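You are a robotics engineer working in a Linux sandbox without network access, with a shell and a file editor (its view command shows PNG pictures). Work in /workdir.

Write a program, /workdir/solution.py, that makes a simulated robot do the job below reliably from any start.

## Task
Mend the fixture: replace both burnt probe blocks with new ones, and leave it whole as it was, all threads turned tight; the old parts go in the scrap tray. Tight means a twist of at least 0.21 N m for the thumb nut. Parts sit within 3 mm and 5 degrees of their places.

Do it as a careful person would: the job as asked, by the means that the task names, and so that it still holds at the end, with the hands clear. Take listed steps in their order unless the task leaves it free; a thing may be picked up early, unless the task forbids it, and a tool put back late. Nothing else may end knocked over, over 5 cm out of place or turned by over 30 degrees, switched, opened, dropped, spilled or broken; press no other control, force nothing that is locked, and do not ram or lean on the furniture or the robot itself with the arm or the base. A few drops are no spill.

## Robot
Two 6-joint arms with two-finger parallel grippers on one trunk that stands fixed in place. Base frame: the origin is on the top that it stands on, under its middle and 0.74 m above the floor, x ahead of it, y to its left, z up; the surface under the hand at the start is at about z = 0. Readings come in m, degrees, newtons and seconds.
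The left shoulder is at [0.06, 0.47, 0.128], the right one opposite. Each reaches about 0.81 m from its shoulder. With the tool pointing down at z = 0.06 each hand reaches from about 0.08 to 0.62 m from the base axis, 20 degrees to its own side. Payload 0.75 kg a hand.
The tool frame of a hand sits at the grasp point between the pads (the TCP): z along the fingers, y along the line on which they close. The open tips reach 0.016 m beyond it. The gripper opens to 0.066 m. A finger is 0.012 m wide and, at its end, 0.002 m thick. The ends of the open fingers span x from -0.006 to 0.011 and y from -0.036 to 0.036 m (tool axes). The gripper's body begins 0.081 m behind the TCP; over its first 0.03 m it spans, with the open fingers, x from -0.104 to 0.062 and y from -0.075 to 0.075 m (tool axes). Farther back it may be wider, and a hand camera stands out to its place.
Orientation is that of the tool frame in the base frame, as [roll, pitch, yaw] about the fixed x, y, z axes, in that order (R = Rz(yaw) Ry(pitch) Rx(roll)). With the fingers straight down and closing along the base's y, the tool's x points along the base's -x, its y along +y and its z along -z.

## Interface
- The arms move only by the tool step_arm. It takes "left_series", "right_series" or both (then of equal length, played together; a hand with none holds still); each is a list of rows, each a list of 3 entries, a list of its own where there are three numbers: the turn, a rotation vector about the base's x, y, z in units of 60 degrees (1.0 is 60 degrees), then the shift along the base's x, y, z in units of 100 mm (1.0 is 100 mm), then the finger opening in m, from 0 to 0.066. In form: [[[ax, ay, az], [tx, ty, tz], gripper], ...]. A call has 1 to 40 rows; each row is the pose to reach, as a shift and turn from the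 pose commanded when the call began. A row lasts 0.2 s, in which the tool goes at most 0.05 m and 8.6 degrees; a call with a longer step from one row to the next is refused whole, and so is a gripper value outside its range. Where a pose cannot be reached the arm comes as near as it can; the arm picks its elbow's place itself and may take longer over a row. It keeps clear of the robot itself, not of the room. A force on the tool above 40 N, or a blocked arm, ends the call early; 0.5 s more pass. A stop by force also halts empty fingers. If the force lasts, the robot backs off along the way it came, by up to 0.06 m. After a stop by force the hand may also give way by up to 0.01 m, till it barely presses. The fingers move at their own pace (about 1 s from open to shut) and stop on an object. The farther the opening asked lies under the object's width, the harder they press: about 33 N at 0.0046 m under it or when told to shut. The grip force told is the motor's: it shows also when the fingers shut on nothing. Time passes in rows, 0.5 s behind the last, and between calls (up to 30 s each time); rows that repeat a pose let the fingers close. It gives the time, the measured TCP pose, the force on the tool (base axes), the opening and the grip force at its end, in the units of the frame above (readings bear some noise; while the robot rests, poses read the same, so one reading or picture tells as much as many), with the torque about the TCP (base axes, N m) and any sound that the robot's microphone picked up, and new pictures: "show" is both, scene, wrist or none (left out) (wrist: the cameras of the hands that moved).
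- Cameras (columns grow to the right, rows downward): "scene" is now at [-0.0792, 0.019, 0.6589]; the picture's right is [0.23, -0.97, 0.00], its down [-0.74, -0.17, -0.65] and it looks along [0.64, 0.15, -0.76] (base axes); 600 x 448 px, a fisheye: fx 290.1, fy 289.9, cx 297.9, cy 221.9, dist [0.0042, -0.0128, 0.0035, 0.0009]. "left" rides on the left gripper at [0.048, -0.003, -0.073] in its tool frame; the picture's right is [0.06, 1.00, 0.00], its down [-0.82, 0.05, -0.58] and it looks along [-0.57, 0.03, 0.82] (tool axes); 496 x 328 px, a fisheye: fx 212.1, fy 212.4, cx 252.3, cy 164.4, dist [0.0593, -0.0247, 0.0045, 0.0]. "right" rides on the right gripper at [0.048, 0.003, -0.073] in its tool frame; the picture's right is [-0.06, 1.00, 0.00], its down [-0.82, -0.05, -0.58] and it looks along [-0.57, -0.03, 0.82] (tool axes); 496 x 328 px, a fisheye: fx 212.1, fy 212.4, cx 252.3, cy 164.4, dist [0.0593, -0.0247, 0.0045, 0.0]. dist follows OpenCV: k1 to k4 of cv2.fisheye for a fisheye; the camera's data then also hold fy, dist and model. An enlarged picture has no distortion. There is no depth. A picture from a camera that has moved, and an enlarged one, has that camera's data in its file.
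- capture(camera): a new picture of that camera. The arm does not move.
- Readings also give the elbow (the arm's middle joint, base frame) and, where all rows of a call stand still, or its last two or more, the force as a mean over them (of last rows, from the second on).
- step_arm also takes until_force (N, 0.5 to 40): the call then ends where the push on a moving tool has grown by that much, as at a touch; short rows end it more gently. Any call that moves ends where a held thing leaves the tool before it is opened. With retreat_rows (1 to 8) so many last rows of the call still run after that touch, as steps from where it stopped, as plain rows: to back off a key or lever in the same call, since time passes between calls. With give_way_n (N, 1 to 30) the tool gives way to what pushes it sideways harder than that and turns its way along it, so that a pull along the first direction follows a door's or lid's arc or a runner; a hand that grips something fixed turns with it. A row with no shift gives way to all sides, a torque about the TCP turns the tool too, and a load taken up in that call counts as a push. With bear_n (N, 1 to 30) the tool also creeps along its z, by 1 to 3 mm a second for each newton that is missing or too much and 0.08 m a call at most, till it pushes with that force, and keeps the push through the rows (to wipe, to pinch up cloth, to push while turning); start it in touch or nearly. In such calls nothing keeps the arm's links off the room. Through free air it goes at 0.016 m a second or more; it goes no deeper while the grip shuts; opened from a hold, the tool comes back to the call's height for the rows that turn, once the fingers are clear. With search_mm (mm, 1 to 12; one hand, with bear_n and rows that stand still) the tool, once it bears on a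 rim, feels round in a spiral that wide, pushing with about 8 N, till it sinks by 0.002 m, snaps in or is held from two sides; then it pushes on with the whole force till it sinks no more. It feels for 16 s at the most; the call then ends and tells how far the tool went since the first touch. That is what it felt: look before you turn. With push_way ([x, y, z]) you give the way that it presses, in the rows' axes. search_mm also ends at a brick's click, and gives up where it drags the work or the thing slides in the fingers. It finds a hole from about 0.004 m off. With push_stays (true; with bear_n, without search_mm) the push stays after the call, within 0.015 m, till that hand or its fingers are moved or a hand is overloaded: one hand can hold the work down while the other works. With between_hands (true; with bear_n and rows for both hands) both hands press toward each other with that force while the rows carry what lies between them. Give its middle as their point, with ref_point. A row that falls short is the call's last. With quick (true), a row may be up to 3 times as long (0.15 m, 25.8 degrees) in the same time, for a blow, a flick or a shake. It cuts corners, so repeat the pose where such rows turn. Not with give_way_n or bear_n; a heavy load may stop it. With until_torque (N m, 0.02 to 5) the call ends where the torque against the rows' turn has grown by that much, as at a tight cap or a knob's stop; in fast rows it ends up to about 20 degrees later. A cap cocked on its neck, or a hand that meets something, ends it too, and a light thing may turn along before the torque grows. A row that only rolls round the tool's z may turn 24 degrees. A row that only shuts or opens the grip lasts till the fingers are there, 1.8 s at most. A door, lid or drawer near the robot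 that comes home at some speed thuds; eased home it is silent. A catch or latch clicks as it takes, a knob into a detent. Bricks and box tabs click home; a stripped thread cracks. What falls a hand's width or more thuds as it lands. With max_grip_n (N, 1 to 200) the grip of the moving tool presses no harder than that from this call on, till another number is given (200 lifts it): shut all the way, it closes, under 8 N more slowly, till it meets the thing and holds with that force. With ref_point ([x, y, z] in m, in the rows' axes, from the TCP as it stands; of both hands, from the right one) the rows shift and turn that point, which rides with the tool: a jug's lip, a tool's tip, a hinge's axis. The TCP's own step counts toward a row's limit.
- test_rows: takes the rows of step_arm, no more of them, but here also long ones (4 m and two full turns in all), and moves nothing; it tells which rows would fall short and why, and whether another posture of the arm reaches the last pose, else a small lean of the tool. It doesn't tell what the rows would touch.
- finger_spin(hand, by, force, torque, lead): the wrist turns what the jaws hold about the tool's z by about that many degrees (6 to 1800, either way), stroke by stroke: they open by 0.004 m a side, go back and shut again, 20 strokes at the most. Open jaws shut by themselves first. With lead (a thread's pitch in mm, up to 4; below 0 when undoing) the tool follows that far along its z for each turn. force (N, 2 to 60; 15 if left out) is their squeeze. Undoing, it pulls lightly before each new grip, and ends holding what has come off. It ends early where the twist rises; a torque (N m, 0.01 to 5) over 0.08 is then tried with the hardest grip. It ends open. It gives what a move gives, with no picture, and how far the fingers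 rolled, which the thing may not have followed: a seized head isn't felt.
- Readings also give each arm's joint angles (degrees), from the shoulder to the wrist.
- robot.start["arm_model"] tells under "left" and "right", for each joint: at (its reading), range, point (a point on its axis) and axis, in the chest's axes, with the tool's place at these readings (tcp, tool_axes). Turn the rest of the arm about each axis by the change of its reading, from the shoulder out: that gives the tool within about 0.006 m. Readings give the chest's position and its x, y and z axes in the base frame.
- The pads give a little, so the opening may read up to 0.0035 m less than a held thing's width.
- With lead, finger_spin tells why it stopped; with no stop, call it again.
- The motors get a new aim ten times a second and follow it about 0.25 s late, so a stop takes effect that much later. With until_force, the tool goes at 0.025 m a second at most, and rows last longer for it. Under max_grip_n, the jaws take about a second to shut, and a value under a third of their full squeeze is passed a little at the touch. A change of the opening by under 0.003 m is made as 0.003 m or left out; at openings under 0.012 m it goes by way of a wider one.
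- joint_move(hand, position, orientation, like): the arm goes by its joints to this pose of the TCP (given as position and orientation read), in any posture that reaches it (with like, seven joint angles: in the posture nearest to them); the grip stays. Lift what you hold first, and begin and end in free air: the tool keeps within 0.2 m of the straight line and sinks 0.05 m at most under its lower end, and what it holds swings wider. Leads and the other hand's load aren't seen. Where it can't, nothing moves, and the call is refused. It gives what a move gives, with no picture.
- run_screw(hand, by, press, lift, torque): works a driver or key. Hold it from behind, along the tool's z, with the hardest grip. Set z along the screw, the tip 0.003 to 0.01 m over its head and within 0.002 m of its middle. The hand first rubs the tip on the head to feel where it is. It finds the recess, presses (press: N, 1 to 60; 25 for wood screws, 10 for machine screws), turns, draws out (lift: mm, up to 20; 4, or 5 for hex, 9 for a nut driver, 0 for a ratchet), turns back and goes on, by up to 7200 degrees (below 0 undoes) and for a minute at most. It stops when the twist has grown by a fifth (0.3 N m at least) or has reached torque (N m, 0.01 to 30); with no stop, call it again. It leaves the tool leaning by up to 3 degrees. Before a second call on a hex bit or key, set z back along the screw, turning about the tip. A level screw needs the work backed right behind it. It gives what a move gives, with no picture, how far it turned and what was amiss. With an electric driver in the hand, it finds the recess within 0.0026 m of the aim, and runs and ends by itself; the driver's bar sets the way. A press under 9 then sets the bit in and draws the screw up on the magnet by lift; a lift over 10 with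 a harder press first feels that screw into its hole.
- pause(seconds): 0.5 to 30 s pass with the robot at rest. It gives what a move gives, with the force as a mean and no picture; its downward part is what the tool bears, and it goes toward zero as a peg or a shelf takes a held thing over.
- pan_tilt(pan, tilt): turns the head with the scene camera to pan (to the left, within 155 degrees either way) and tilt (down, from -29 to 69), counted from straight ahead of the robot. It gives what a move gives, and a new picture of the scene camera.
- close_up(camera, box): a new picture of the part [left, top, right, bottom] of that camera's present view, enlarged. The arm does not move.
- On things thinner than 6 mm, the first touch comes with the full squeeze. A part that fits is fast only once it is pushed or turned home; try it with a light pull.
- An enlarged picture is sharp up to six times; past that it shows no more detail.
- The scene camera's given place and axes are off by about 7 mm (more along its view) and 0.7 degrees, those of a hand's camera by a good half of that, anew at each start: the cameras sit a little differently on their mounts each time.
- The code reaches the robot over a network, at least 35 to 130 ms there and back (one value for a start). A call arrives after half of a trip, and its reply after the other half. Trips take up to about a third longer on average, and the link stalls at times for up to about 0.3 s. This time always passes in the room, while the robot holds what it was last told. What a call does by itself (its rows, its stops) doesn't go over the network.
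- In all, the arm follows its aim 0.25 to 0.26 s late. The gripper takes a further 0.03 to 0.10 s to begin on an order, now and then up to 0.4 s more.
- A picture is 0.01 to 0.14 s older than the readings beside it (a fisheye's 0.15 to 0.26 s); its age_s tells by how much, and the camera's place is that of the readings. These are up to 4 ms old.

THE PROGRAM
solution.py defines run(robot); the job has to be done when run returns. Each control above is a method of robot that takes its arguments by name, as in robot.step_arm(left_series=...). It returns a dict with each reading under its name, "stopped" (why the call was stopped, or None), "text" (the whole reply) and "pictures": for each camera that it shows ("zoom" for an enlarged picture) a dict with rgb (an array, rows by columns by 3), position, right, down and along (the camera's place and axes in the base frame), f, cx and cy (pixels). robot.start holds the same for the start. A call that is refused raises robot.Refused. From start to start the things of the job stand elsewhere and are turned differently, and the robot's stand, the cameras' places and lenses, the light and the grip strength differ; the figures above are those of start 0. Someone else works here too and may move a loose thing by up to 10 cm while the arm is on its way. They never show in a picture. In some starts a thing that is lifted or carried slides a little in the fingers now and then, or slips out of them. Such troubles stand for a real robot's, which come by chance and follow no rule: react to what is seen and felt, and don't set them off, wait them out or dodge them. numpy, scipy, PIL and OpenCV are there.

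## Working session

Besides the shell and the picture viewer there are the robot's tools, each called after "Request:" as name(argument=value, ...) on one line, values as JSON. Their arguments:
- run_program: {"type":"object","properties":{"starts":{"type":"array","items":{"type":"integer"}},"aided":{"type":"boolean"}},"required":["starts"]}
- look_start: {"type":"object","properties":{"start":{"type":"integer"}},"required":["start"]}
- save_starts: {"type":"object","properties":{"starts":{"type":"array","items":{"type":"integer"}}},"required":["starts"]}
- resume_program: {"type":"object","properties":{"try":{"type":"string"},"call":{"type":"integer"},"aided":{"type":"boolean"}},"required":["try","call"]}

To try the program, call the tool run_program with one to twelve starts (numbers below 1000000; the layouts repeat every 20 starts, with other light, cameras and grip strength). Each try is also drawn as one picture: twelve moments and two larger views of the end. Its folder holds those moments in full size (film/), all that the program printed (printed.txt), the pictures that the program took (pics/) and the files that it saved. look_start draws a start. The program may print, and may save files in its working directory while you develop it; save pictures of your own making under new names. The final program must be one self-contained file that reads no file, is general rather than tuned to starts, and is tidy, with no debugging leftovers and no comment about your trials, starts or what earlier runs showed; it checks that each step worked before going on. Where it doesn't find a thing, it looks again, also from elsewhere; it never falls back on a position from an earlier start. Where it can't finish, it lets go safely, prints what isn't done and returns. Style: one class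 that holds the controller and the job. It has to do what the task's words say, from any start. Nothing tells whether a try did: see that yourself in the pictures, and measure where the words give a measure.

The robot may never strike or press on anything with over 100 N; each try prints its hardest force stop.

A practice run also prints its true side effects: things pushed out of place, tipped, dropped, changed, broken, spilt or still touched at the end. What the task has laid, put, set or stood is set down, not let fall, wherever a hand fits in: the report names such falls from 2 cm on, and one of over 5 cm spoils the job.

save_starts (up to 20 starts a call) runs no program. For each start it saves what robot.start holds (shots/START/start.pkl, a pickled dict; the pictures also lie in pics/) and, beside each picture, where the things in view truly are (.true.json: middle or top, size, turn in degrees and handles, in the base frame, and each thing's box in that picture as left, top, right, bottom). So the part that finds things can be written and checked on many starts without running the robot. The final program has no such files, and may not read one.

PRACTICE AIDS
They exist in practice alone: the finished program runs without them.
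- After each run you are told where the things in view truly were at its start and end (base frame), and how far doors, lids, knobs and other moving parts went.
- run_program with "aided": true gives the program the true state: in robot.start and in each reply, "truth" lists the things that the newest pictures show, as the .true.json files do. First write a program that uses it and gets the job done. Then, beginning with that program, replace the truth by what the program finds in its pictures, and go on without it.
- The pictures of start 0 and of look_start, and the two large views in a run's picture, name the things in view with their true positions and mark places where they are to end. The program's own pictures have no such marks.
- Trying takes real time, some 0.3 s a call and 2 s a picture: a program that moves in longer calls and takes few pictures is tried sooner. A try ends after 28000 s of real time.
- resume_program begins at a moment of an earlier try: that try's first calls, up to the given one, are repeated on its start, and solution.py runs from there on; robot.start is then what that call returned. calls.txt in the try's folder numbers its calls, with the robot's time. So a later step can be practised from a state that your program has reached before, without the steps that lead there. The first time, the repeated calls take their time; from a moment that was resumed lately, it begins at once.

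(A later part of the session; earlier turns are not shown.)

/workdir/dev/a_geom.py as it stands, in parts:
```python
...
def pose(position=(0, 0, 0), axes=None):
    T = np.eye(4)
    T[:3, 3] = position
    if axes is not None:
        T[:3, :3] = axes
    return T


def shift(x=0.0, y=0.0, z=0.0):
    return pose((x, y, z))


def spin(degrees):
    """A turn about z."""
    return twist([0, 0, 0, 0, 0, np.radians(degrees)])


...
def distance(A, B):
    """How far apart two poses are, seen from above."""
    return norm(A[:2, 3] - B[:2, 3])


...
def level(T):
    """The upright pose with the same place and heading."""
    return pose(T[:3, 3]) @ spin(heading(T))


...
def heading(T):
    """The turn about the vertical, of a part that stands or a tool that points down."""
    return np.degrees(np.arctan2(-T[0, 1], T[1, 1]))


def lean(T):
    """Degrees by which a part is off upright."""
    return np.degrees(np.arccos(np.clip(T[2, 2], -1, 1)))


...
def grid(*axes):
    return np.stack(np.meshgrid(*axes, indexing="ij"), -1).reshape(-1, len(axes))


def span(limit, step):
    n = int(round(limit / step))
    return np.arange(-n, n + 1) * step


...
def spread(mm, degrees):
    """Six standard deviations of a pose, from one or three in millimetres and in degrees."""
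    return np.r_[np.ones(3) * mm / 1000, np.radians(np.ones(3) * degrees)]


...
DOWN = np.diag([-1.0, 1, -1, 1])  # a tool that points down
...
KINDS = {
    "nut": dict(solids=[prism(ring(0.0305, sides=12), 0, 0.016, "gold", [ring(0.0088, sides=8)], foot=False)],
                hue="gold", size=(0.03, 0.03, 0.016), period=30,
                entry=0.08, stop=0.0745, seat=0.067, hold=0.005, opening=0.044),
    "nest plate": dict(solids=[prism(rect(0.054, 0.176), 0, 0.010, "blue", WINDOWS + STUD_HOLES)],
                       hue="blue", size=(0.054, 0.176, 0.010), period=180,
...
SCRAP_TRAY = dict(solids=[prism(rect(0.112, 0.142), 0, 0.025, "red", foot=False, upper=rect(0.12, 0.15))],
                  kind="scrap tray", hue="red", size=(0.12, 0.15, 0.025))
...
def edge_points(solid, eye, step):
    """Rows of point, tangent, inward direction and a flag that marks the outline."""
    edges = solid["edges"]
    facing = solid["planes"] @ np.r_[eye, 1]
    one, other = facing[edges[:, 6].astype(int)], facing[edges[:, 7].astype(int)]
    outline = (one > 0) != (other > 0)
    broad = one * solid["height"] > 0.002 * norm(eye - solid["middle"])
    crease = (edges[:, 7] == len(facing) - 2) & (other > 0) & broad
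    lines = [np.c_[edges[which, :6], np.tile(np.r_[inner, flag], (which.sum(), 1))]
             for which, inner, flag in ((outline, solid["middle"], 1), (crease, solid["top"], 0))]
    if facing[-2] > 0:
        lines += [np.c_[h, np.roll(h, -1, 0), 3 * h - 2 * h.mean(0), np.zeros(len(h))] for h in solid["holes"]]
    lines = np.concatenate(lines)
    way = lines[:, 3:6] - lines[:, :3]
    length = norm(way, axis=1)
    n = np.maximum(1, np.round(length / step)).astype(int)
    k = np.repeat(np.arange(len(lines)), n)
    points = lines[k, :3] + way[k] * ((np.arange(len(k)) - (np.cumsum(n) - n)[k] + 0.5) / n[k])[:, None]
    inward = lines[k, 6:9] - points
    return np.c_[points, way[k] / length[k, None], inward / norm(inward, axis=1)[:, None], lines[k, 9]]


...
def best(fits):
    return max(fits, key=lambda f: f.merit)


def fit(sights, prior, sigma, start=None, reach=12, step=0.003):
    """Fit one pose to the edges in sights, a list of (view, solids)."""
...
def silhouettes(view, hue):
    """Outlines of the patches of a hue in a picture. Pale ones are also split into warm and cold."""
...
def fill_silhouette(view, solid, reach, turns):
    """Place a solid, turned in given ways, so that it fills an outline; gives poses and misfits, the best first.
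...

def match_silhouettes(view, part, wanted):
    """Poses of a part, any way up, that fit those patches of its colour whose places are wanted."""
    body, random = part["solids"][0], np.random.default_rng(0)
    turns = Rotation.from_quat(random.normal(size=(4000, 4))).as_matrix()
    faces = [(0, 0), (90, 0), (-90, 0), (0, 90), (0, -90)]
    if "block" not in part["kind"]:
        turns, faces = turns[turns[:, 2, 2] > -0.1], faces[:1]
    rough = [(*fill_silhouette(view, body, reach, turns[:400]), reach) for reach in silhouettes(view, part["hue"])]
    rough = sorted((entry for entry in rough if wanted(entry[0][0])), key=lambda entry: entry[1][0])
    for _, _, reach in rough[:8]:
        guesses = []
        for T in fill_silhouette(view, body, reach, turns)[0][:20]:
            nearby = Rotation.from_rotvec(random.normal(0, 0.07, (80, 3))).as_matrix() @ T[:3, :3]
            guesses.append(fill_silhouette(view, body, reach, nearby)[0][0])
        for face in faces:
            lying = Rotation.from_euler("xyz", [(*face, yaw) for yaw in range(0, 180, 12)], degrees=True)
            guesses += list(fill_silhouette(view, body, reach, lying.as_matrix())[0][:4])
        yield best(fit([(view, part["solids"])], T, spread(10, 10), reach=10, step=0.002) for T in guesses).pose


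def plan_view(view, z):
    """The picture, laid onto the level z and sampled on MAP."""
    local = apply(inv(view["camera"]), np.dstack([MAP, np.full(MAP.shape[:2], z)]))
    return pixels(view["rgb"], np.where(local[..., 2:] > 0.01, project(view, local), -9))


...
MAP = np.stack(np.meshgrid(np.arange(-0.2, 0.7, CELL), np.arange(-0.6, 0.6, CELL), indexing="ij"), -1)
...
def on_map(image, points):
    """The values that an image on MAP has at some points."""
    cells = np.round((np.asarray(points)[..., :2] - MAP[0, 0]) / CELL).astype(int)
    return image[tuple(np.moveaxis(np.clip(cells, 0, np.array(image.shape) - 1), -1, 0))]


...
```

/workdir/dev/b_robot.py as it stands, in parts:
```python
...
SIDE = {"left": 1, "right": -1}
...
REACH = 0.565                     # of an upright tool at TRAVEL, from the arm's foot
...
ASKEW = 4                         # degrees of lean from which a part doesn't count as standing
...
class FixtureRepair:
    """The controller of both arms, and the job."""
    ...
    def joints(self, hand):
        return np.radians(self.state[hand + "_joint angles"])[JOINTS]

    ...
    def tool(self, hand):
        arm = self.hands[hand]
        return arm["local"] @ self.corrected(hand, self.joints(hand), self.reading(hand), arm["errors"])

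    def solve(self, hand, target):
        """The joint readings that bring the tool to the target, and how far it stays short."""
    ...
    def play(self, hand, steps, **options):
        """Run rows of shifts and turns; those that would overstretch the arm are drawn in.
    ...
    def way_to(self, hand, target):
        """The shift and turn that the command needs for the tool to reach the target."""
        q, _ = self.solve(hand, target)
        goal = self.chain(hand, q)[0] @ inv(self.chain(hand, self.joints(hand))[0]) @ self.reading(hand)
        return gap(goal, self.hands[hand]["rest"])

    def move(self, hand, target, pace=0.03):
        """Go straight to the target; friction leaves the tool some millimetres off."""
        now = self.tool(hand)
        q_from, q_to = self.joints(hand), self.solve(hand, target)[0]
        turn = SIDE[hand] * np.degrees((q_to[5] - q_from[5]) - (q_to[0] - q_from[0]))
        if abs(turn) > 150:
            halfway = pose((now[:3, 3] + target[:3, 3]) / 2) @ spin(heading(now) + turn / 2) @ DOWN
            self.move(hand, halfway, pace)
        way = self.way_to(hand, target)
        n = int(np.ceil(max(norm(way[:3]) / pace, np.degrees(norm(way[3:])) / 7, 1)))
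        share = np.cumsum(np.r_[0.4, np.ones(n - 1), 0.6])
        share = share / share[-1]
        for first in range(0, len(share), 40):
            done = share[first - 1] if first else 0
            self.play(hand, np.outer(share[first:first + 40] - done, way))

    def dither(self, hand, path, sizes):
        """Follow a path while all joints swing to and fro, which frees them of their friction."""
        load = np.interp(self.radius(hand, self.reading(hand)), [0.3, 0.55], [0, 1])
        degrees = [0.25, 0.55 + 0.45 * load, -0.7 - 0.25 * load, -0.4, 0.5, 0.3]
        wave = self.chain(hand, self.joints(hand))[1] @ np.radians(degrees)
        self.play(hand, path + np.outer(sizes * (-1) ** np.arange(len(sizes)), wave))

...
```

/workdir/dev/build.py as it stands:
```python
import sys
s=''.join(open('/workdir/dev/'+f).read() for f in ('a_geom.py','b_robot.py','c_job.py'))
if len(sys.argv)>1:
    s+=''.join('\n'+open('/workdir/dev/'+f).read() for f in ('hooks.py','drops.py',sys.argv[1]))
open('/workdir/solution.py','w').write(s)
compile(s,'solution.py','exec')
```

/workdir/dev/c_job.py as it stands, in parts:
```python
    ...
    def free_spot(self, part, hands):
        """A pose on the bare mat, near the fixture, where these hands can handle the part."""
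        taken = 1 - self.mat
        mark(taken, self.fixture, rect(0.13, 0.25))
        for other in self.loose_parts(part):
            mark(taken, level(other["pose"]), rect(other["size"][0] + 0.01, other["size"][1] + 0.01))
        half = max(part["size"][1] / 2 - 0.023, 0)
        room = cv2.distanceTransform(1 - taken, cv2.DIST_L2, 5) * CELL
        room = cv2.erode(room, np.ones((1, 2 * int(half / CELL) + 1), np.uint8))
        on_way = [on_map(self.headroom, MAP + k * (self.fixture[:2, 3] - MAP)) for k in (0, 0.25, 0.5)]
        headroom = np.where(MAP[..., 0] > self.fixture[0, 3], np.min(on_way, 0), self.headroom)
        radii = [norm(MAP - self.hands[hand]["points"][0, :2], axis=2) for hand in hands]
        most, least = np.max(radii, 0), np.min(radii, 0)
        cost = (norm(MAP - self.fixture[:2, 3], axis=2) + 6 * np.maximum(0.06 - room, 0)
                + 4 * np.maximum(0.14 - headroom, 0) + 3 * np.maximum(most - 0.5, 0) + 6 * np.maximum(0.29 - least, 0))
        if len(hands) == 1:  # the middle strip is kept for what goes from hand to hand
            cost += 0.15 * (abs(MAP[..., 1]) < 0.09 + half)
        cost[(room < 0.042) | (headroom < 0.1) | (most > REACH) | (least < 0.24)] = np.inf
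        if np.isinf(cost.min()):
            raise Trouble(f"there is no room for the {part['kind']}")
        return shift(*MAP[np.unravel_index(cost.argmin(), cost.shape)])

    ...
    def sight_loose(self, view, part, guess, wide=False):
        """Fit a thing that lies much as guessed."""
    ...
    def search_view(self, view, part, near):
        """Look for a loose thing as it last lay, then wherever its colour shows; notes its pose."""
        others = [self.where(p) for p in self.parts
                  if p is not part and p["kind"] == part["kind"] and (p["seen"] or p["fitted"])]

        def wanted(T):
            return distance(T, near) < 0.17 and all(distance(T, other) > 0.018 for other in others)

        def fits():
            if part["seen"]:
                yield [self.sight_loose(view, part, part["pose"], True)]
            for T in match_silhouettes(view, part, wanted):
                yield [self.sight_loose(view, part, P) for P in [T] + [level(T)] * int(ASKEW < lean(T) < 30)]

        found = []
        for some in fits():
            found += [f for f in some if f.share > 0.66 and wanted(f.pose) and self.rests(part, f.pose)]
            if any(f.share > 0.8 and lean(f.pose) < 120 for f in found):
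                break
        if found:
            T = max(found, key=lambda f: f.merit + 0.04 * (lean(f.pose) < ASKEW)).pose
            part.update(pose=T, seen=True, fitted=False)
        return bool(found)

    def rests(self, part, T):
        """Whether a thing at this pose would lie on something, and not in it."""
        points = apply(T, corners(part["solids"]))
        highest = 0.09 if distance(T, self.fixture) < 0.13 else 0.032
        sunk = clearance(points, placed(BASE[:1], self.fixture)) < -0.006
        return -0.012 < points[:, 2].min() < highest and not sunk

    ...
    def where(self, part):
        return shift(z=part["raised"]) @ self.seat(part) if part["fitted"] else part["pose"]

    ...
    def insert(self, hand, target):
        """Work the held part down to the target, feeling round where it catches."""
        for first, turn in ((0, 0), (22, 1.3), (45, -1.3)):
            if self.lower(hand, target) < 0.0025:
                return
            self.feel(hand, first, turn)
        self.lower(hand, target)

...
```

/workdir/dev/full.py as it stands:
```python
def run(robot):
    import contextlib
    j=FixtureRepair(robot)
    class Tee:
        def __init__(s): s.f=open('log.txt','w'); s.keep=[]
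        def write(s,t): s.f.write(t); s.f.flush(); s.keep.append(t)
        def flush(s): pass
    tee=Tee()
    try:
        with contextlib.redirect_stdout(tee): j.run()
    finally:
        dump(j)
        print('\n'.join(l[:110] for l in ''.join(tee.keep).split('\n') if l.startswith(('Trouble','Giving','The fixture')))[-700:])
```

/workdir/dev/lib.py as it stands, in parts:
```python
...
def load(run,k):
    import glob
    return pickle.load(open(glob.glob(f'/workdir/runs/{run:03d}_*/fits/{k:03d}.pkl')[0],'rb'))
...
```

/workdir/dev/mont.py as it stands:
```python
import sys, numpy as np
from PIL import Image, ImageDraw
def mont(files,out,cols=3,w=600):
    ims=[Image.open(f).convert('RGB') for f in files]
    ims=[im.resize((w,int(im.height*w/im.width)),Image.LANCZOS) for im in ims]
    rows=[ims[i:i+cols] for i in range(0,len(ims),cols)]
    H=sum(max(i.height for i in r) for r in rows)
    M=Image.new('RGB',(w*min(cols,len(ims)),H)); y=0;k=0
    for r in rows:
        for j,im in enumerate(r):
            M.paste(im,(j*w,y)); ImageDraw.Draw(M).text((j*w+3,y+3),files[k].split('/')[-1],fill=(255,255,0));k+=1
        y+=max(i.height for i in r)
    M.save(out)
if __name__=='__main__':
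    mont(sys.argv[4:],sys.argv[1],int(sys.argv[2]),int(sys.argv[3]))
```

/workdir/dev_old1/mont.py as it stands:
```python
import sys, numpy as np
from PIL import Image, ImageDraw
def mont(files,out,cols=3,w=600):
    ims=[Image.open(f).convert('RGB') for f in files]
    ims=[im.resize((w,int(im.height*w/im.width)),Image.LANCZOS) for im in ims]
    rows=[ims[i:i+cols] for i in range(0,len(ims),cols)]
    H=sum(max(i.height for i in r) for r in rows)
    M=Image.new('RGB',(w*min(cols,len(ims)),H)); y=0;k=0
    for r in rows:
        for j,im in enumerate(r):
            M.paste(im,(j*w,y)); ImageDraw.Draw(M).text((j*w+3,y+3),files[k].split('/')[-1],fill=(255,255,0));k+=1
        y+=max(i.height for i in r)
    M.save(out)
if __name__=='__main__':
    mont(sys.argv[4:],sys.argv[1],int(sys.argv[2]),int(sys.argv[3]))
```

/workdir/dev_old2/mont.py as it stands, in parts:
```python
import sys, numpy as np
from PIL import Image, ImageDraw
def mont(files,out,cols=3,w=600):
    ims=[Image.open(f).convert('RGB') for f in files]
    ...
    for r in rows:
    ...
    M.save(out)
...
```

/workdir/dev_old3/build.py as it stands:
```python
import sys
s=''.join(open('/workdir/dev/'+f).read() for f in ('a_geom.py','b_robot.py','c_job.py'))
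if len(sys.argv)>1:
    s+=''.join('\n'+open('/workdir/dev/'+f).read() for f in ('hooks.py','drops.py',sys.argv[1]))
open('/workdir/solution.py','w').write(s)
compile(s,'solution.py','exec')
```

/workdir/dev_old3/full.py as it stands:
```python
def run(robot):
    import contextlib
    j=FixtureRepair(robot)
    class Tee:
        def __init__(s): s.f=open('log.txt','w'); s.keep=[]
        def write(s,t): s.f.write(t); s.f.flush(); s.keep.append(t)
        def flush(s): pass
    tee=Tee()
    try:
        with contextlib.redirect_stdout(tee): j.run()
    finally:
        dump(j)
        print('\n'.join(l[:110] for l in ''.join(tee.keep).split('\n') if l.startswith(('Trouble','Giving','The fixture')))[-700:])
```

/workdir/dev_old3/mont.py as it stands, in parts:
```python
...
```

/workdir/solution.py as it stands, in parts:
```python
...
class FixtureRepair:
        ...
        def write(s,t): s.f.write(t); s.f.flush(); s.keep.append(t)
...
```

```bash
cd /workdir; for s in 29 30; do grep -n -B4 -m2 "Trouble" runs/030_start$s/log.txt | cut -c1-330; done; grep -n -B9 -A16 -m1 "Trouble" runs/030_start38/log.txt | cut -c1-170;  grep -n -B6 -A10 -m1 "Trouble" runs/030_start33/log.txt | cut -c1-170
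```

```text
72-   [125] t=308.6 settle left n=1 ok=True miss [ 0.14  0.03  1.15 -0.05 -0.07 -0.1 ]
73-== [127] t=313.9 take_off ['left', 'nest plate'] -> 
74-   [127] free_spot [-94. 164.]
75-   [129] step_arm: left hand out of reach, approached as far as the arm can: row 7 (row 7: the arm would meet the robot's body; short by 0.018 m and 0.0 degrees)
76:Trouble: a pose is out of reach.
77-   [129] free_spot [-94. 164.]
78-   [130] step_arm: left hand out of reach, approached as far as the arm can: row 1 (row 1: the arm would meet the robot's body; short by 0.01 m and 0.0 degrees)
79:Trouble: a pose is out of reach.
72-   [127] t=329.0 settle left n=2 ok=True miss [ 0.53  0.15  1.06 -0.16 -0.14 -0.02]
73-== [129] t=334.6 take_off ['left', 'nest plate'] -> 
74-   [129] free_spot [-78. 156.]
75-   [131] step_arm: left hand out of reach, approached as far as the arm can: row 6 (row 6: the arm would meet the robot's body; short by 0.005 m and 0.0 degrees)
76:Trouble: a pose is out of reach.
77-   [131] free_spot [-78. 156.]
78-   [132] step_arm: left hand out of reach, approached as far as the arm can: row 1 (row 1: the arm would meet the robot's body; short by 0.011 m and 0.0 degrees)
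79:Trouble: a pose is out of reach.
192-   [313] sight_seated block True raised 0.0
193-== [313] t=759.7 put_back ['block'] -> 
194-   [319] fit#77 sight_loose share 1.00 d [ 0.01  0.03 -0.13  0.12 -0.08  0.01] [ 284. -415.   21.] lean 170 merit 0.66
195-   [319] fit#78 sight_loose share 0.48 d [-0.76  0.02  0.42  0.47 -0.03  1.83] [ 152. -247.  112.] lean 107 merit 0.29
196-   [319] fit#79 sight_loose share 0.88 d [-0.18 -0.2   0.32  0.75 -0.09 -0.69] [ 285. -428.   47.] lean 89 merit 0.39
197-   [319] search_view block True [ 285.18 -427.64   47.11] lean 89 heading 102
198-   [319] choose_grasp [ 282.55 -416.42   57.66] pitch -34 heading -78 roll 1 need 55 (0.038, False)
199-   [324] t=792.4 settle right n=2 ok=True miss [ 0.3  -0.13  0.74 -0.13  0.01 -0.1 ]
200-   [325] fit#80 sight_loose share 0.19 d [ 0.02  0.71 -1.57  0.83  0.87  1.76] [ 285. -432.   47.] lean 90 merit 0.16
201:Trouble: the block isn't where it was.
202-== [329] t=798.6 free_hands [] -> 
203-   [331] fit#81 sight_loose share 0.85 d [-3.14  0.4  -0.39  2.27  1.48  0.51] [ 276. -428.   50.] lean 90 merit 0.30
204-   [331] fit#82 sight_loose share 1.00 d [-0.12  0.    0.1  -0.01  0.48 -0.03] [ 284. -415.   21.] lean 178 merit 0.66
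205-   [331] fit#83 sight_loose share 1.00 d [ 0.23  0.    0.58 -0.02  1.47 -0.02] [ 291. -413.   21.] lean 142 merit 0.54
206-   [331] fit#84 sight_loose share 0.88 d [-0.13 -0.56 -0.17 -0.15  0.24 -0.45] [ 283. -424.   20.] lean 105 merit 0.34
207-   [331] search_view block True [ 283.36 -424.32   20.35] lean 105 heading -141
208-== [331] t=801.0 look_for ['block'] -> 
209-   [337] fit#85 sight_loose share 0.85 d [ 0.1   1.28  0.44  3.24 -3.93  5.6 ] [ 286. -424.   19.] lean 102 merit 0.34
210-   [337] search_view block True [ 285.63 -424.19   19.03] lean 102 heading -161
211-   [337] choose_grasp [ 283.13 -413.14   27.48] pitch -34 heading -79 roll 2 need 68 (0.049999999999999996, False)
212-   [342] t=832.2 settle right n=2 ok=True miss [-0.29 -0.09  0.02  0.22 -0.02 -0.13]
213-   [343] fit#86 sight_loose share 0.38 d [-0.1   2.41 -0.22  0.7   1.25 -1.64] [ 284. -422.   17.] lean 101 merit 0.14
214-Trouble: the block isn't where it was.
215-== [347] t=838.1 free_hands [] -> 
216-   [349] fit#87 sight_loose share 0.90 d [-0.03 -1.48  0.13 -2.75 -2.31 -5.71] [ 283. -424.   20.] lean 105 merit 0.34
217-   [349] search_view block True [ 283.49 -423.76   20.45] lean 105 heading -145
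185-== [303] t=743.3 put_back ['block'] -> 
186-   [309] fit#74 sight_loose share 1.00 d [-0.36  0.17  0.2   0.25  0.13  0.23] [298.  58.   0.] lean 0 merit 0.89
187-   [309] search_view guide plate True [297.88  58.21   0.2 ] lean 0 heading -0
188-   [309] choose_grasp [297.87  54.51  17.7 ] pitch 0 heading -90 roll 0 need 0 (0.066, True)
189-   [314] t=768.2 settle left n=2 ok=True miss [-0.09  0.99 -2.1   0.14 -0.11 -0.03]
190-   [315] fit#75 sight_loose share 0.04 d [ 1.48 -0.25  0.38 -0.02  0.01  1.46] [300.  55.   1.] lean 0 merit 0.04
191:Trouble: the guide plate isn't where it was.
192-== [319] t=773.9 free_hands [] -> 
193-   [321] fit#76 sight_fixture share 0.81 d [-0.59  0.13 -0.5   0.16 -0.27 -0.03]
194-   [321] fit#77 sight_fixture share 0.77 d [ 0.06  0.52  0.08 -0.01 -0.    0.02]
195-   [321] fit#78 sight_seated share 0.05 d [-0.08  0.02  0.25 -0.06 -0.02 -0.11]
196-   [321] sight_seated guide plate False raised 0.0
197-   [321] fit#79 sight_loose share 0.11 d [ 0.69  1.34 -0.65  0.06  0.04 -0.88] [319.  72.  -0.] lean 0 merit 0.10
198-   [321] fit#80 sight_loose share 0.93 d [ 0.01 -0.01  0.01 -0.   -0.   -0.  ] [343. -24.   0.] lean 0 merit 0.86
199-   [321] search_view guide plate True [343.35 -23.61   0.24] lean 0 heading 179
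200-== [321] t=775.8 look_for ['guide plate'] -> 
201-   [327] fit#81 sight_loose share 1.00 d [ 0.    0.07 -0.62  0.31 -0.08 -0.04] [343. -26.  -0.] lean 0 merit 0.90
```

```bash
cd /workdir; python3 dev/mont.py /tmp/m.png 2 744 runs/030_start38/fits/077_0.jpg runs/030_start38/fits/079_0.jpg; grep -n "search_view block" runs/030_start*/log.txt | cut -c6-120 | head -30
```

```text
030_start33/log.txt:137:   [235] search_view block True [ 121.19 -253.      3.45] lean 0 heading 153
030_start33/log.txt:162:   [273] search_view block True [ 149.25 -199.22    3.37] lean 0 heading -27
030_start36/log.txt:137:   [235] search_view block True [ 309.01 -208.51    2.58] lean 0 heading -150
030_start36/log.txt:163:   [269] search_view block True [ 339.11 -260.87    4.18] lean 0 heading 30
030_start38/log.txt:170:   [287] search_view block True [ 270.28 -355.76    2.92] lean 0 heading 13
030_start38/log.txt:197:   [319] search_view block True [ 285.18 -427.64   47.11] lean 89 heading 102
030_start38/log.txt:207:   [331] search_view block True [ 283.36 -424.32   20.35] lean 105 heading -141
030_start38/log.txt:210:   [337] search_view block True [ 285.63 -424.19   19.03] lean 102 heading -161
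030_start38/log.txt:217:   [349] search_view block True [ 283.49 -423.76   20.45] lean 105 heading -145
030_start38/log.txt:220:   [354] search_view block True [ 285.83 -424.41   19.06] lean 102 heading -159
030_start38/log.txt:227:   [364] search_view block True [ 285.5  -424.     19.16] lean 109 heading -154
030_start38/log.txt:230:   [370] search_view block True [ 285.95 -423.28   15.96] lean 105 heading -155
030_start38/log.txt:237:   [379] search_view block True [ 284.6  -423.96   17.1 ] lean 107 heading -145
030_start38/log.txt:240:   [385] search_view block True [ 285.41 -423.17   15.12] lean 106 heading -161
030_start38/log.txt:247:   [395] search_view block True [ 284.44 -424.17   16.69] lean 109 heading -151
030_start38/log.txt:250:   [400] search_view block True [ 285.47 -422.6    14.57] lean 106 heading -157
030_start38/log.txt:257:   [410] search_view block True [ 284.7  -424.13   16.12] lean 108 heading -151
030_start38/log.txt:260:   [416] search_view block True [ 285.97 -422.69   14.62] lean 105 heading -156
030_start38/log.txt:267:   [426] search_view block True [ 284.48 -424.22   17.72] lean 110 heading -154
030_start38/log.txt:270:   [432] search_view block True [ 285.8  -422.7    14.97] lean 106 heading -154
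030_start40/log.txt:165:   [273] search_view block True [ 246.14 -374.14    1.89] lean 0 heading -152
030_start40/log.txt:190:   [304] search_view block True [ 275.32 -427.2     2.28] lean 0 heading 28
030_start42/log.txt:163:   [281] search_view block True [ 295.88 -323.28    2.91] lean 0 heading -6
030_start42/log.txt:188:   [315] search_view block True [ 289.84 -382.43    3.57] lean 0 heading -6
030_start46/log.txt:150:   [262] search_view block True [ 318.31 -328.03    1.54] lean 0 heading -153
030_start46/log.txt:176:   [296] search_view block True [ 346.27 -382.34    1.  ] lean 0 heading 26
```

View /tmp/m.png

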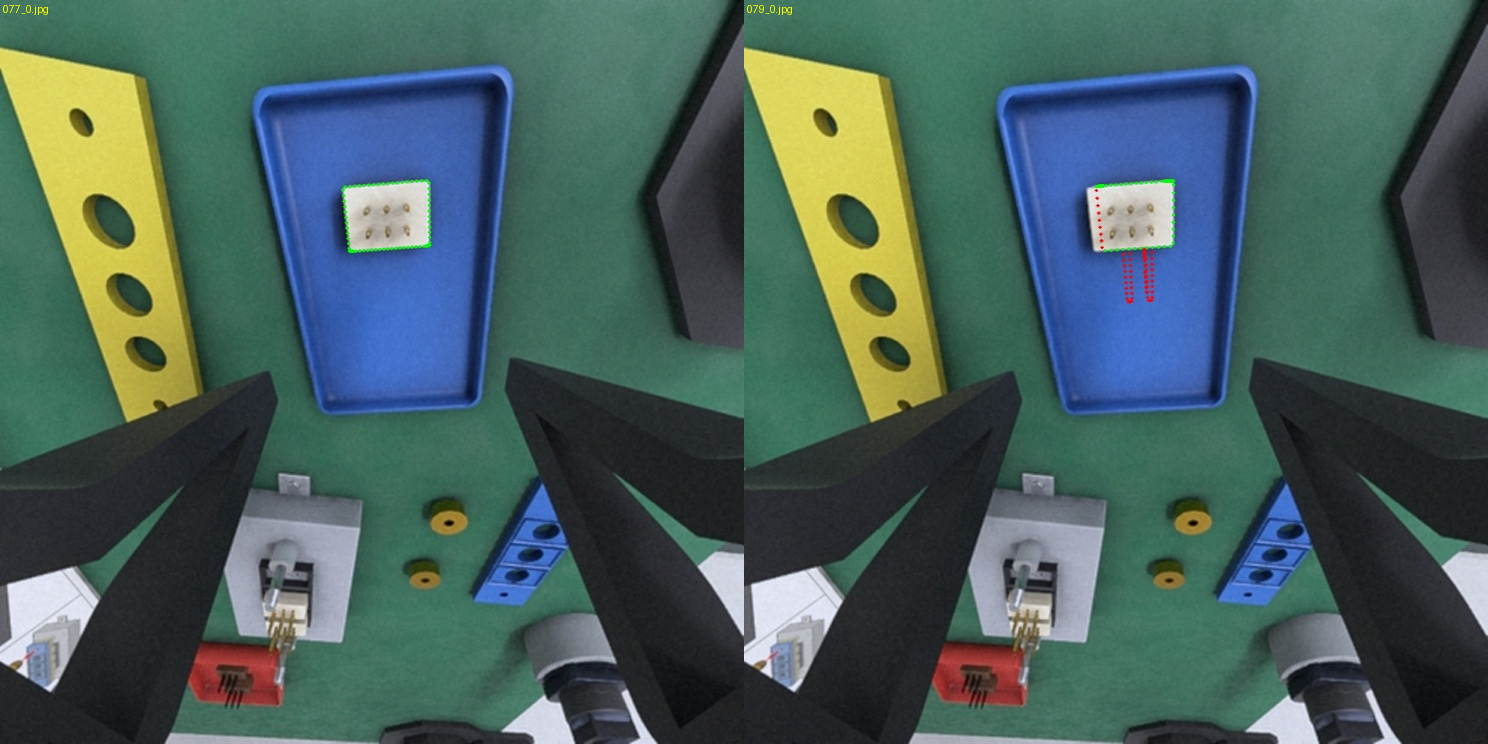

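```bash
cd /workdir; cat > dev/edit.py <<'E'
class F:
    def __init__(s,p): s.p='/workdir/dev/'+p; s.s=open(s.p).read()
    def rep(s,a,b):
        assert s.s.count(a)==1,(s.s.count(a),a); s.s=s.s.replace(a,b); s.save()
    def between(s,a,b,new):
        assert s.s.count(a)==1,(s.s.count(a),a); i=s.s.index(a); j=s.s.index(b,i+1); s.s=s.s[:i]+new+s.s[j:]; s.save()
    def save(s): open(s.p,'w').write(s.s)
E
cd dev; python3 - <<'E'
from edit import F
a=F('a_geom.py')
a.rep('''    length = norm(way, axis=1)
    n = np.maximum(1, np.round(length / step)).astype(int)
''','''    length, ray = norm(way, axis=1), eye - lines[:, :3]
    n = np.maximum(1, np.round(norm(np.cross(way, ray), axis=1) / norm(ray, axis=1) / step)).astype(int)
''')
a.between('def match_silhouettes(','def plan_view(','''def match_silhouettes(view, part, wanted):
    """For each patch of a part's colour in a wanted place: the best upright pose, and the best of any."""
    body, random = part["solids"][0], np.random.default_rng(0)
    turns = Rotation.from_quat(random.normal(size=(4000, 4))).as_matrix()
    faces = [(0, 0), (90, 0), (-90, 0), (0, 90), (0, -90)] if "block" in part["kind"] else [(0, 0)]
    turns = turns[turns[:, 2, 2] > (-0.5 if "block" in part["kind"] else -0.1)]
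    rough = [(*fill_silhouette(view, body, reach, turns[:400]), reach) for reach in silhouettes(view, part["hue"])]
    rough = sorted((entry for entry in rough if wanted(entry[0][0])), key=lambda entry: entry[1][0])
    for _, _, reach in rough[:8]:
        guesses = []
        for face in faces:
            lying = Rotation.from_euler("xyz", [(*face, yaw) for yaw in range(0, 180, 12)], degrees=True)
            guesses += list(fill_silhouette(view, body, reach, lying.as_matrix())[0][:4])
        for T in fill_silhouette(view, body, reach, turns)[0][:20]:
            nearby = Rotation.from_rotvec(random.normal(0, 0.07, (80, 3))).as_matrix() @ T[:3, :3]
            guesses.append(fill_silhouette(view, body, reach, nearby)[0][0])
        sights = [(view, part["solids"])]
        yield (best(fit(sights, T, spread(10, [1, 1, 10]), reach=10, step=0.002) for T in guesses[:4]).pose,
               best(fit(sights, T, spread(10, 10), reach=10, step=0.002) for T in guesses).pose)


''')
b=F('b_robot.py')
b.between('    def move(self','    def dither(self','''    def glide(self, hand, target, pace):
        """Go straight to the target; friction leaves the tool some millimetres off."""
        way = self.way_to(hand, target)
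        n = int(np.ceil(max(norm(way[:3]) / pace, np.degrees(norm(way[3:])) / 7, 1)))
        share = np.cumsum(np.r_[0.4, np.ones(n - 1), 0.6])
        share = share / share[-1]
        for first in range(0, len(share), 40):
            done = share[first - 1] if first else 0
            self.play(hand, np.outer(share[first:first + 40] - done, way))

    def detour(self, hand, start, end):
        """How far the middle of a way has to be put aside, to keep it clear of tall things."""
        if self.headroom is None:
            return np.zeros(2)
        offsets = grid(span(0.2, 0.02), span(0.2, 0.02))
        vias, k = (start + end) / 2 + offsets, np.linspace(0, 1, 12)[:, None, None]
        cost = 0.15 * norm(offsets, axis=1) + (norm(vias - self.hands[hand]["points"][0, :2], axis=1) > REACH)
        for point in (start, end):
            nearness = np.maximum(0.13 - on_map(self.headroom, vias + k * (point - vias)), 0) / 0.02
            cost += norm(point - vias, axis=1) * (1 + (nearness ** 2).mean(0))
        return offsets[cost.argmin()]

    def move(self, hand, target, pace=0.03):
        """Go to the target, in two legs where something is in the way or the wrist turns far."""
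        now = self.tool(hand)
        change = np.degrees(self.solve(hand, target)[0] - self.joints(hand))
        turn = SIDE[hand] * (change[5] - change[0])
        aside = self.detour(hand, now[:2, 3], target[:2, 3]) if distance(now, target) > 0.05 else np.zeros(2)
        if abs(turn) > 150 or aside.any():
            halfway = shift(*aside) @ pose((now[:3, 3] + target[:3, 3]) / 2)
            self.glide(hand, halfway @ spin(heading(now) + turn / 2) @ DOWN, pace)
        self.glide(hand, target, pace)

''')
c=F('c_job.py')
c.rep('''        on_way = [on_map(self.headroom, MAP + k * (self.fixture[:2, 3] - MAP)) for k in (0, 0.25, 0.5)]
        headroom = np.where(MAP[..., 0] > self.fixture[0, 3], np.min(on_way, 0), self.headroom)
''','')
c.rep("4 * np.maximum(0.14 - headroom, 0) + 3","4 * np.maximum(0.14 - self.headroom, 0)\n                + 3")
c.rep("(headroom < 0.1) |","(self.headroom < 0.1) |")
c.rep('''            for T in match_silhouettes(view, part, wanted):
                yield [self.sight_loose(view, part, P) for P in [T] + [level(T)] * int(ASKEW < lean(T) < 30)]
''','''            for upright, T in match_silhouettes(view, part, wanted):
                yield [self.sight_loose(view, part, level(upright)), self.sight_loose(view, part, T)]
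''')
c.rep("            if any(f.share > 0.8 and lean(f.pose) < 120 for f in found):\n","            if any(f.share > 0.8 and f.merit > 0.45 for f in found):\n")
c.rep("        return -0.012 < points[:, 2].min() < highest and not sunk","        return -0.012 < points[:, 2].min() < highest and lean(T) < 130 and not sunk")
E
cd ..; python3 dev/build.py; cat > /tmp/t8.py <<'E'
import sys,pickle,glob,time; sys.path.insert(0,'/workdir')
from solution import *
fs=[f for g in sys.argv[2:] for f in sorted(glob.glob(g))]
for f in fs:
    view,part,near,d=pickle.load(open(f,'rb'))
    j=FixtureRepair.__new__(FixtureRepair); j.__dict__.update(d)
    for p in j.parts: p['solids']=KINDS[p['kind']]['solids']
    j.scrap_tray['solids']=SCRAP_TRAY['solids']
    me=j.scrap_tray if 'place' not in part else [p for p in j.parts if p['kind']==part['kind'] and np.allclose(p['place'],part['place'])][-1]
    old=me['pose']
    if sys.argv[1]=='fresh': me['seen']=False
    t=time.time(); r=j.search_view(view,me,near); t=time.time()-t
    F=j.sight_loose(view,me,me['pose'])
    print(f.split('/')[-3][4:],f.split('/')[-1][:-4],r,(me['pose'][:3,3]*1000).round(),'lean',round(lean(me['pose'])),f'sh {F.share:.2f} m {F.merit:.2f} t {t:.1f}')
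E
python3 /tmp/t8.py fresh 'runs/030_start38/views/3[1-5]*block.pkl' 'runs/030_start4[026]/views/*block.pkl' 'runs/030_start3[36]/views/*block.pkl' 'runs/030_start4[02]/views/*burnt.pkl' 'runs/030_start40/views/*nut.pkl' 'runs/030_start40/views/*guide.pkl' 'runs/028_start15/views/3[34]*'
```

```text
start38 319_block True [ 284. -415.    4.] lean 0 sh 1.00 m 0.45 t 1.4
start38 331_block True [ 284. -415.    4.] lean 0 sh 1.00 m 0.44 t 1.4
start38 337_block True [ 284. -414.    3.] lean 0 sh 1.00 m 0.54 t 1.4
start38 349_block True [ 283. -415.    4.] lean 0 sh 1.00 m 0.42 t 1.4
start38 354_block True [ 284. -414.    3.] lean 0 sh 1.00 m 0.53 t 1.4
start40 273_block True [ 246. -374.    2.] lean 0 sh 0.99 m 0.66 t 1.5
start40 304_block True [ 276. -427.    3.] lean 0 sh 1.00 m 0.70 t 2.8
start42 281_block True [ 296. -323.    3.] lean 0 sh 0.97 m 0.66 t 1.5
start42 315_block True [ 290. -383.    4.] lean 0 sh 1.00 m 0.67 t 1.4
start46 262_block True [ 318. -328.    1.] lean 0 sh 0.97 m 0.68 t 1.5
start46 296_block True [ 346. -382.    1.] lean 0 sh 0.98 m 0.68 t 1.4
start33 235_block True [ 121. -253.    4.] lean 0 sh 1.00 m 0.69 t 1.4
start33 273_block True [ 149. -200.    3.] lean 0 sh 1.00 m 0.65 t 1.4
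start36 235_block True [ 309. -209.    2.] lean 0 sh 0.99 m 0.61 t 1.4
start36 269_block True [ 339. -261.    4.] lean 0 sh 1.00 m 0.58 t 1.4
start40 208_burnt True [292.   8.  -3.] lean 0 sh 0.98 m 0.53 t 1.4
start40 235_burnt True [252. 203.   3.] lean 0 sh 0.92 m 0.50 t 1.4
start40 267_burnt True [262. 144.   0.] lean 0 sh 0.79 m 0.40 t 2.9
start42 196_burnt True [118.  93.  -3.] lean 0 sh 0.99 m 0.56 t 1.4
start42 221_burnt True [401. 204.   1.] lean 0 sh 0.91 m 0.52 t 1.6
start42 249_burnt True [120.  92.  -3.] lean 0 sh 0.98 m 0.55 t 1.4
start42 275_burnt True [404. 144.   0.] lean 0 sh 0.83 m 0.48 t 1.5
start40 408_nut True [  58. -183.   -5.] lean 0 sh 1.00 m 0.60 t 0.4
start40 485_nut True [ -26. -212.   -4.] lean 0 sh 1.00 m 0.56 t 0.4
start40 153_guide True [ 178. -101.   49.] lean 0 sh 0.97 m 0.86 t 0.6
start40 158_guide True [ 178. -100.   47.] lean 0 sh 0.95 m 0.85 t 0.6
start40 337_guide True [-104. -158.   -5.] lean 0 sh 0.95 m 0.85 t 0.7
start15 336_guide True [165. -65.  13.] lean 7 sh 1.00 m 0.89 t 0.6
start15 342_guide True [166. -65.  12.] lean 7 sh 1.00 m 0.89 t 0.6
```

```bash
cd /workdir; sed -i 's/f.share > 0.8 and f.merit > 0.45/f.share > 0.8 and f.merit > 0.4/' dev/c_job.py; python3 dev/build.py full.py; grep -n -B8 -A16 -m1 "Trouble" runs/030_start40/log.txt | cut -c1-150
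```

```text
80-== [132] t=316.4 set_aside ['nest plate'] -> 
81-   [138] fit#31 sight_fixture share 0.99 d [-0.03 -0.13 -2.68  0.03 -0.02  0.05]
82-   [138] fit#32 sight_fixture share 1.00 d [ 0.01 -0.02 -0.3  -0.02 -0.02 -0.02]
83-   [140] t=335.1 settle right n=2 ok=True miss [ 0.29 -0.72 -1.35 -0.15  0.01  0.05]
84-   [141] fit#33 sight_fixture share 1.00 d [ 0.02  0.54  3.11  0.08 -0.02 -0.  ]
85-   [141] fit#34 sight_fixture share 1.00 d [ 0.01  0.07 -0.18 -0.04 -0.   -0.02]
86-   [142] t=339.7 settle right n=1 ok=True miss [ 0.72 -0.23  0.3   0.03 -0.04 -0.19]
87-   [144] STOPPED step_arm stopped in row 12 (right hand): the held thing left the tool; the commanded pose is now th
88:Trouble: the guide plate left the fingers.
89-== [148] t=350.4 free_hands [] -> 
90-   [153] fit#35 sight_fixture share 0.59 d [-2.62  4.61 -1.32  0.17 -0.04  0.89]
91-   [153] fit#36 sight_fixture share 0.59 d [-2.65  4.67 -1.36  0.32 -0.19  0.98]
92-   [153] fit#37 sight_loose share 0.98 d [-0.    0.01  0.01  0.01  0.02 -0.  ] [ 178. -101.   49.] lean 0 merit 0.88
93-   [153] search_view guide plate True [ 178.12 -100.6    48.82] lean 0 heading -179
94-== [153] t=358.7 look_for ['guide plate'] -> 
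95-   [158] fit#38 sight_loose share 0.96 d [ 0.79  0.9  -1.54  0.05 -0.09  0.14] [ 178. -100.   47.] lean 0 merit 0.86
96-   [158] search_view guide plate True [178.34 -99.51  47.28] lean 0 heading -179
97-   [158] choose_grasp [178.27 -95.81  64.78] pitch 0 heading 91 roll 0 need 0 (0.066, True)
98-   [161] t=376.8 settle right n=2 ok=True miss [-0.31 -0.7  -0.94 -0.2   0.03  0.23]
99-   [162] fit#39 sight_loose share 0.96 d [ 0.56  2.86  2.47  0.21 -0.   -1.19] [ 181. -105.   50.] lean 0 merit 0.85
100-   [163] t=381.6 settle right n=1 ok=True miss [-0.45 -0.98  0.35 -0.08 -0.05 -0.03]
101-== [166] t=388.2 pick_up ['right', 'guide plate'] -> True
102-   [166] free_spot [-102. -158.]
103-   [170] fit#40 sight_held share 0.97 d [ 0.01 -0.17 -0.03  0.01  0.16  0.03]
104-   [170] sight_held tips in part [ 0.17  2.04 -1.56] pitch 0.1 heading -90.0
```

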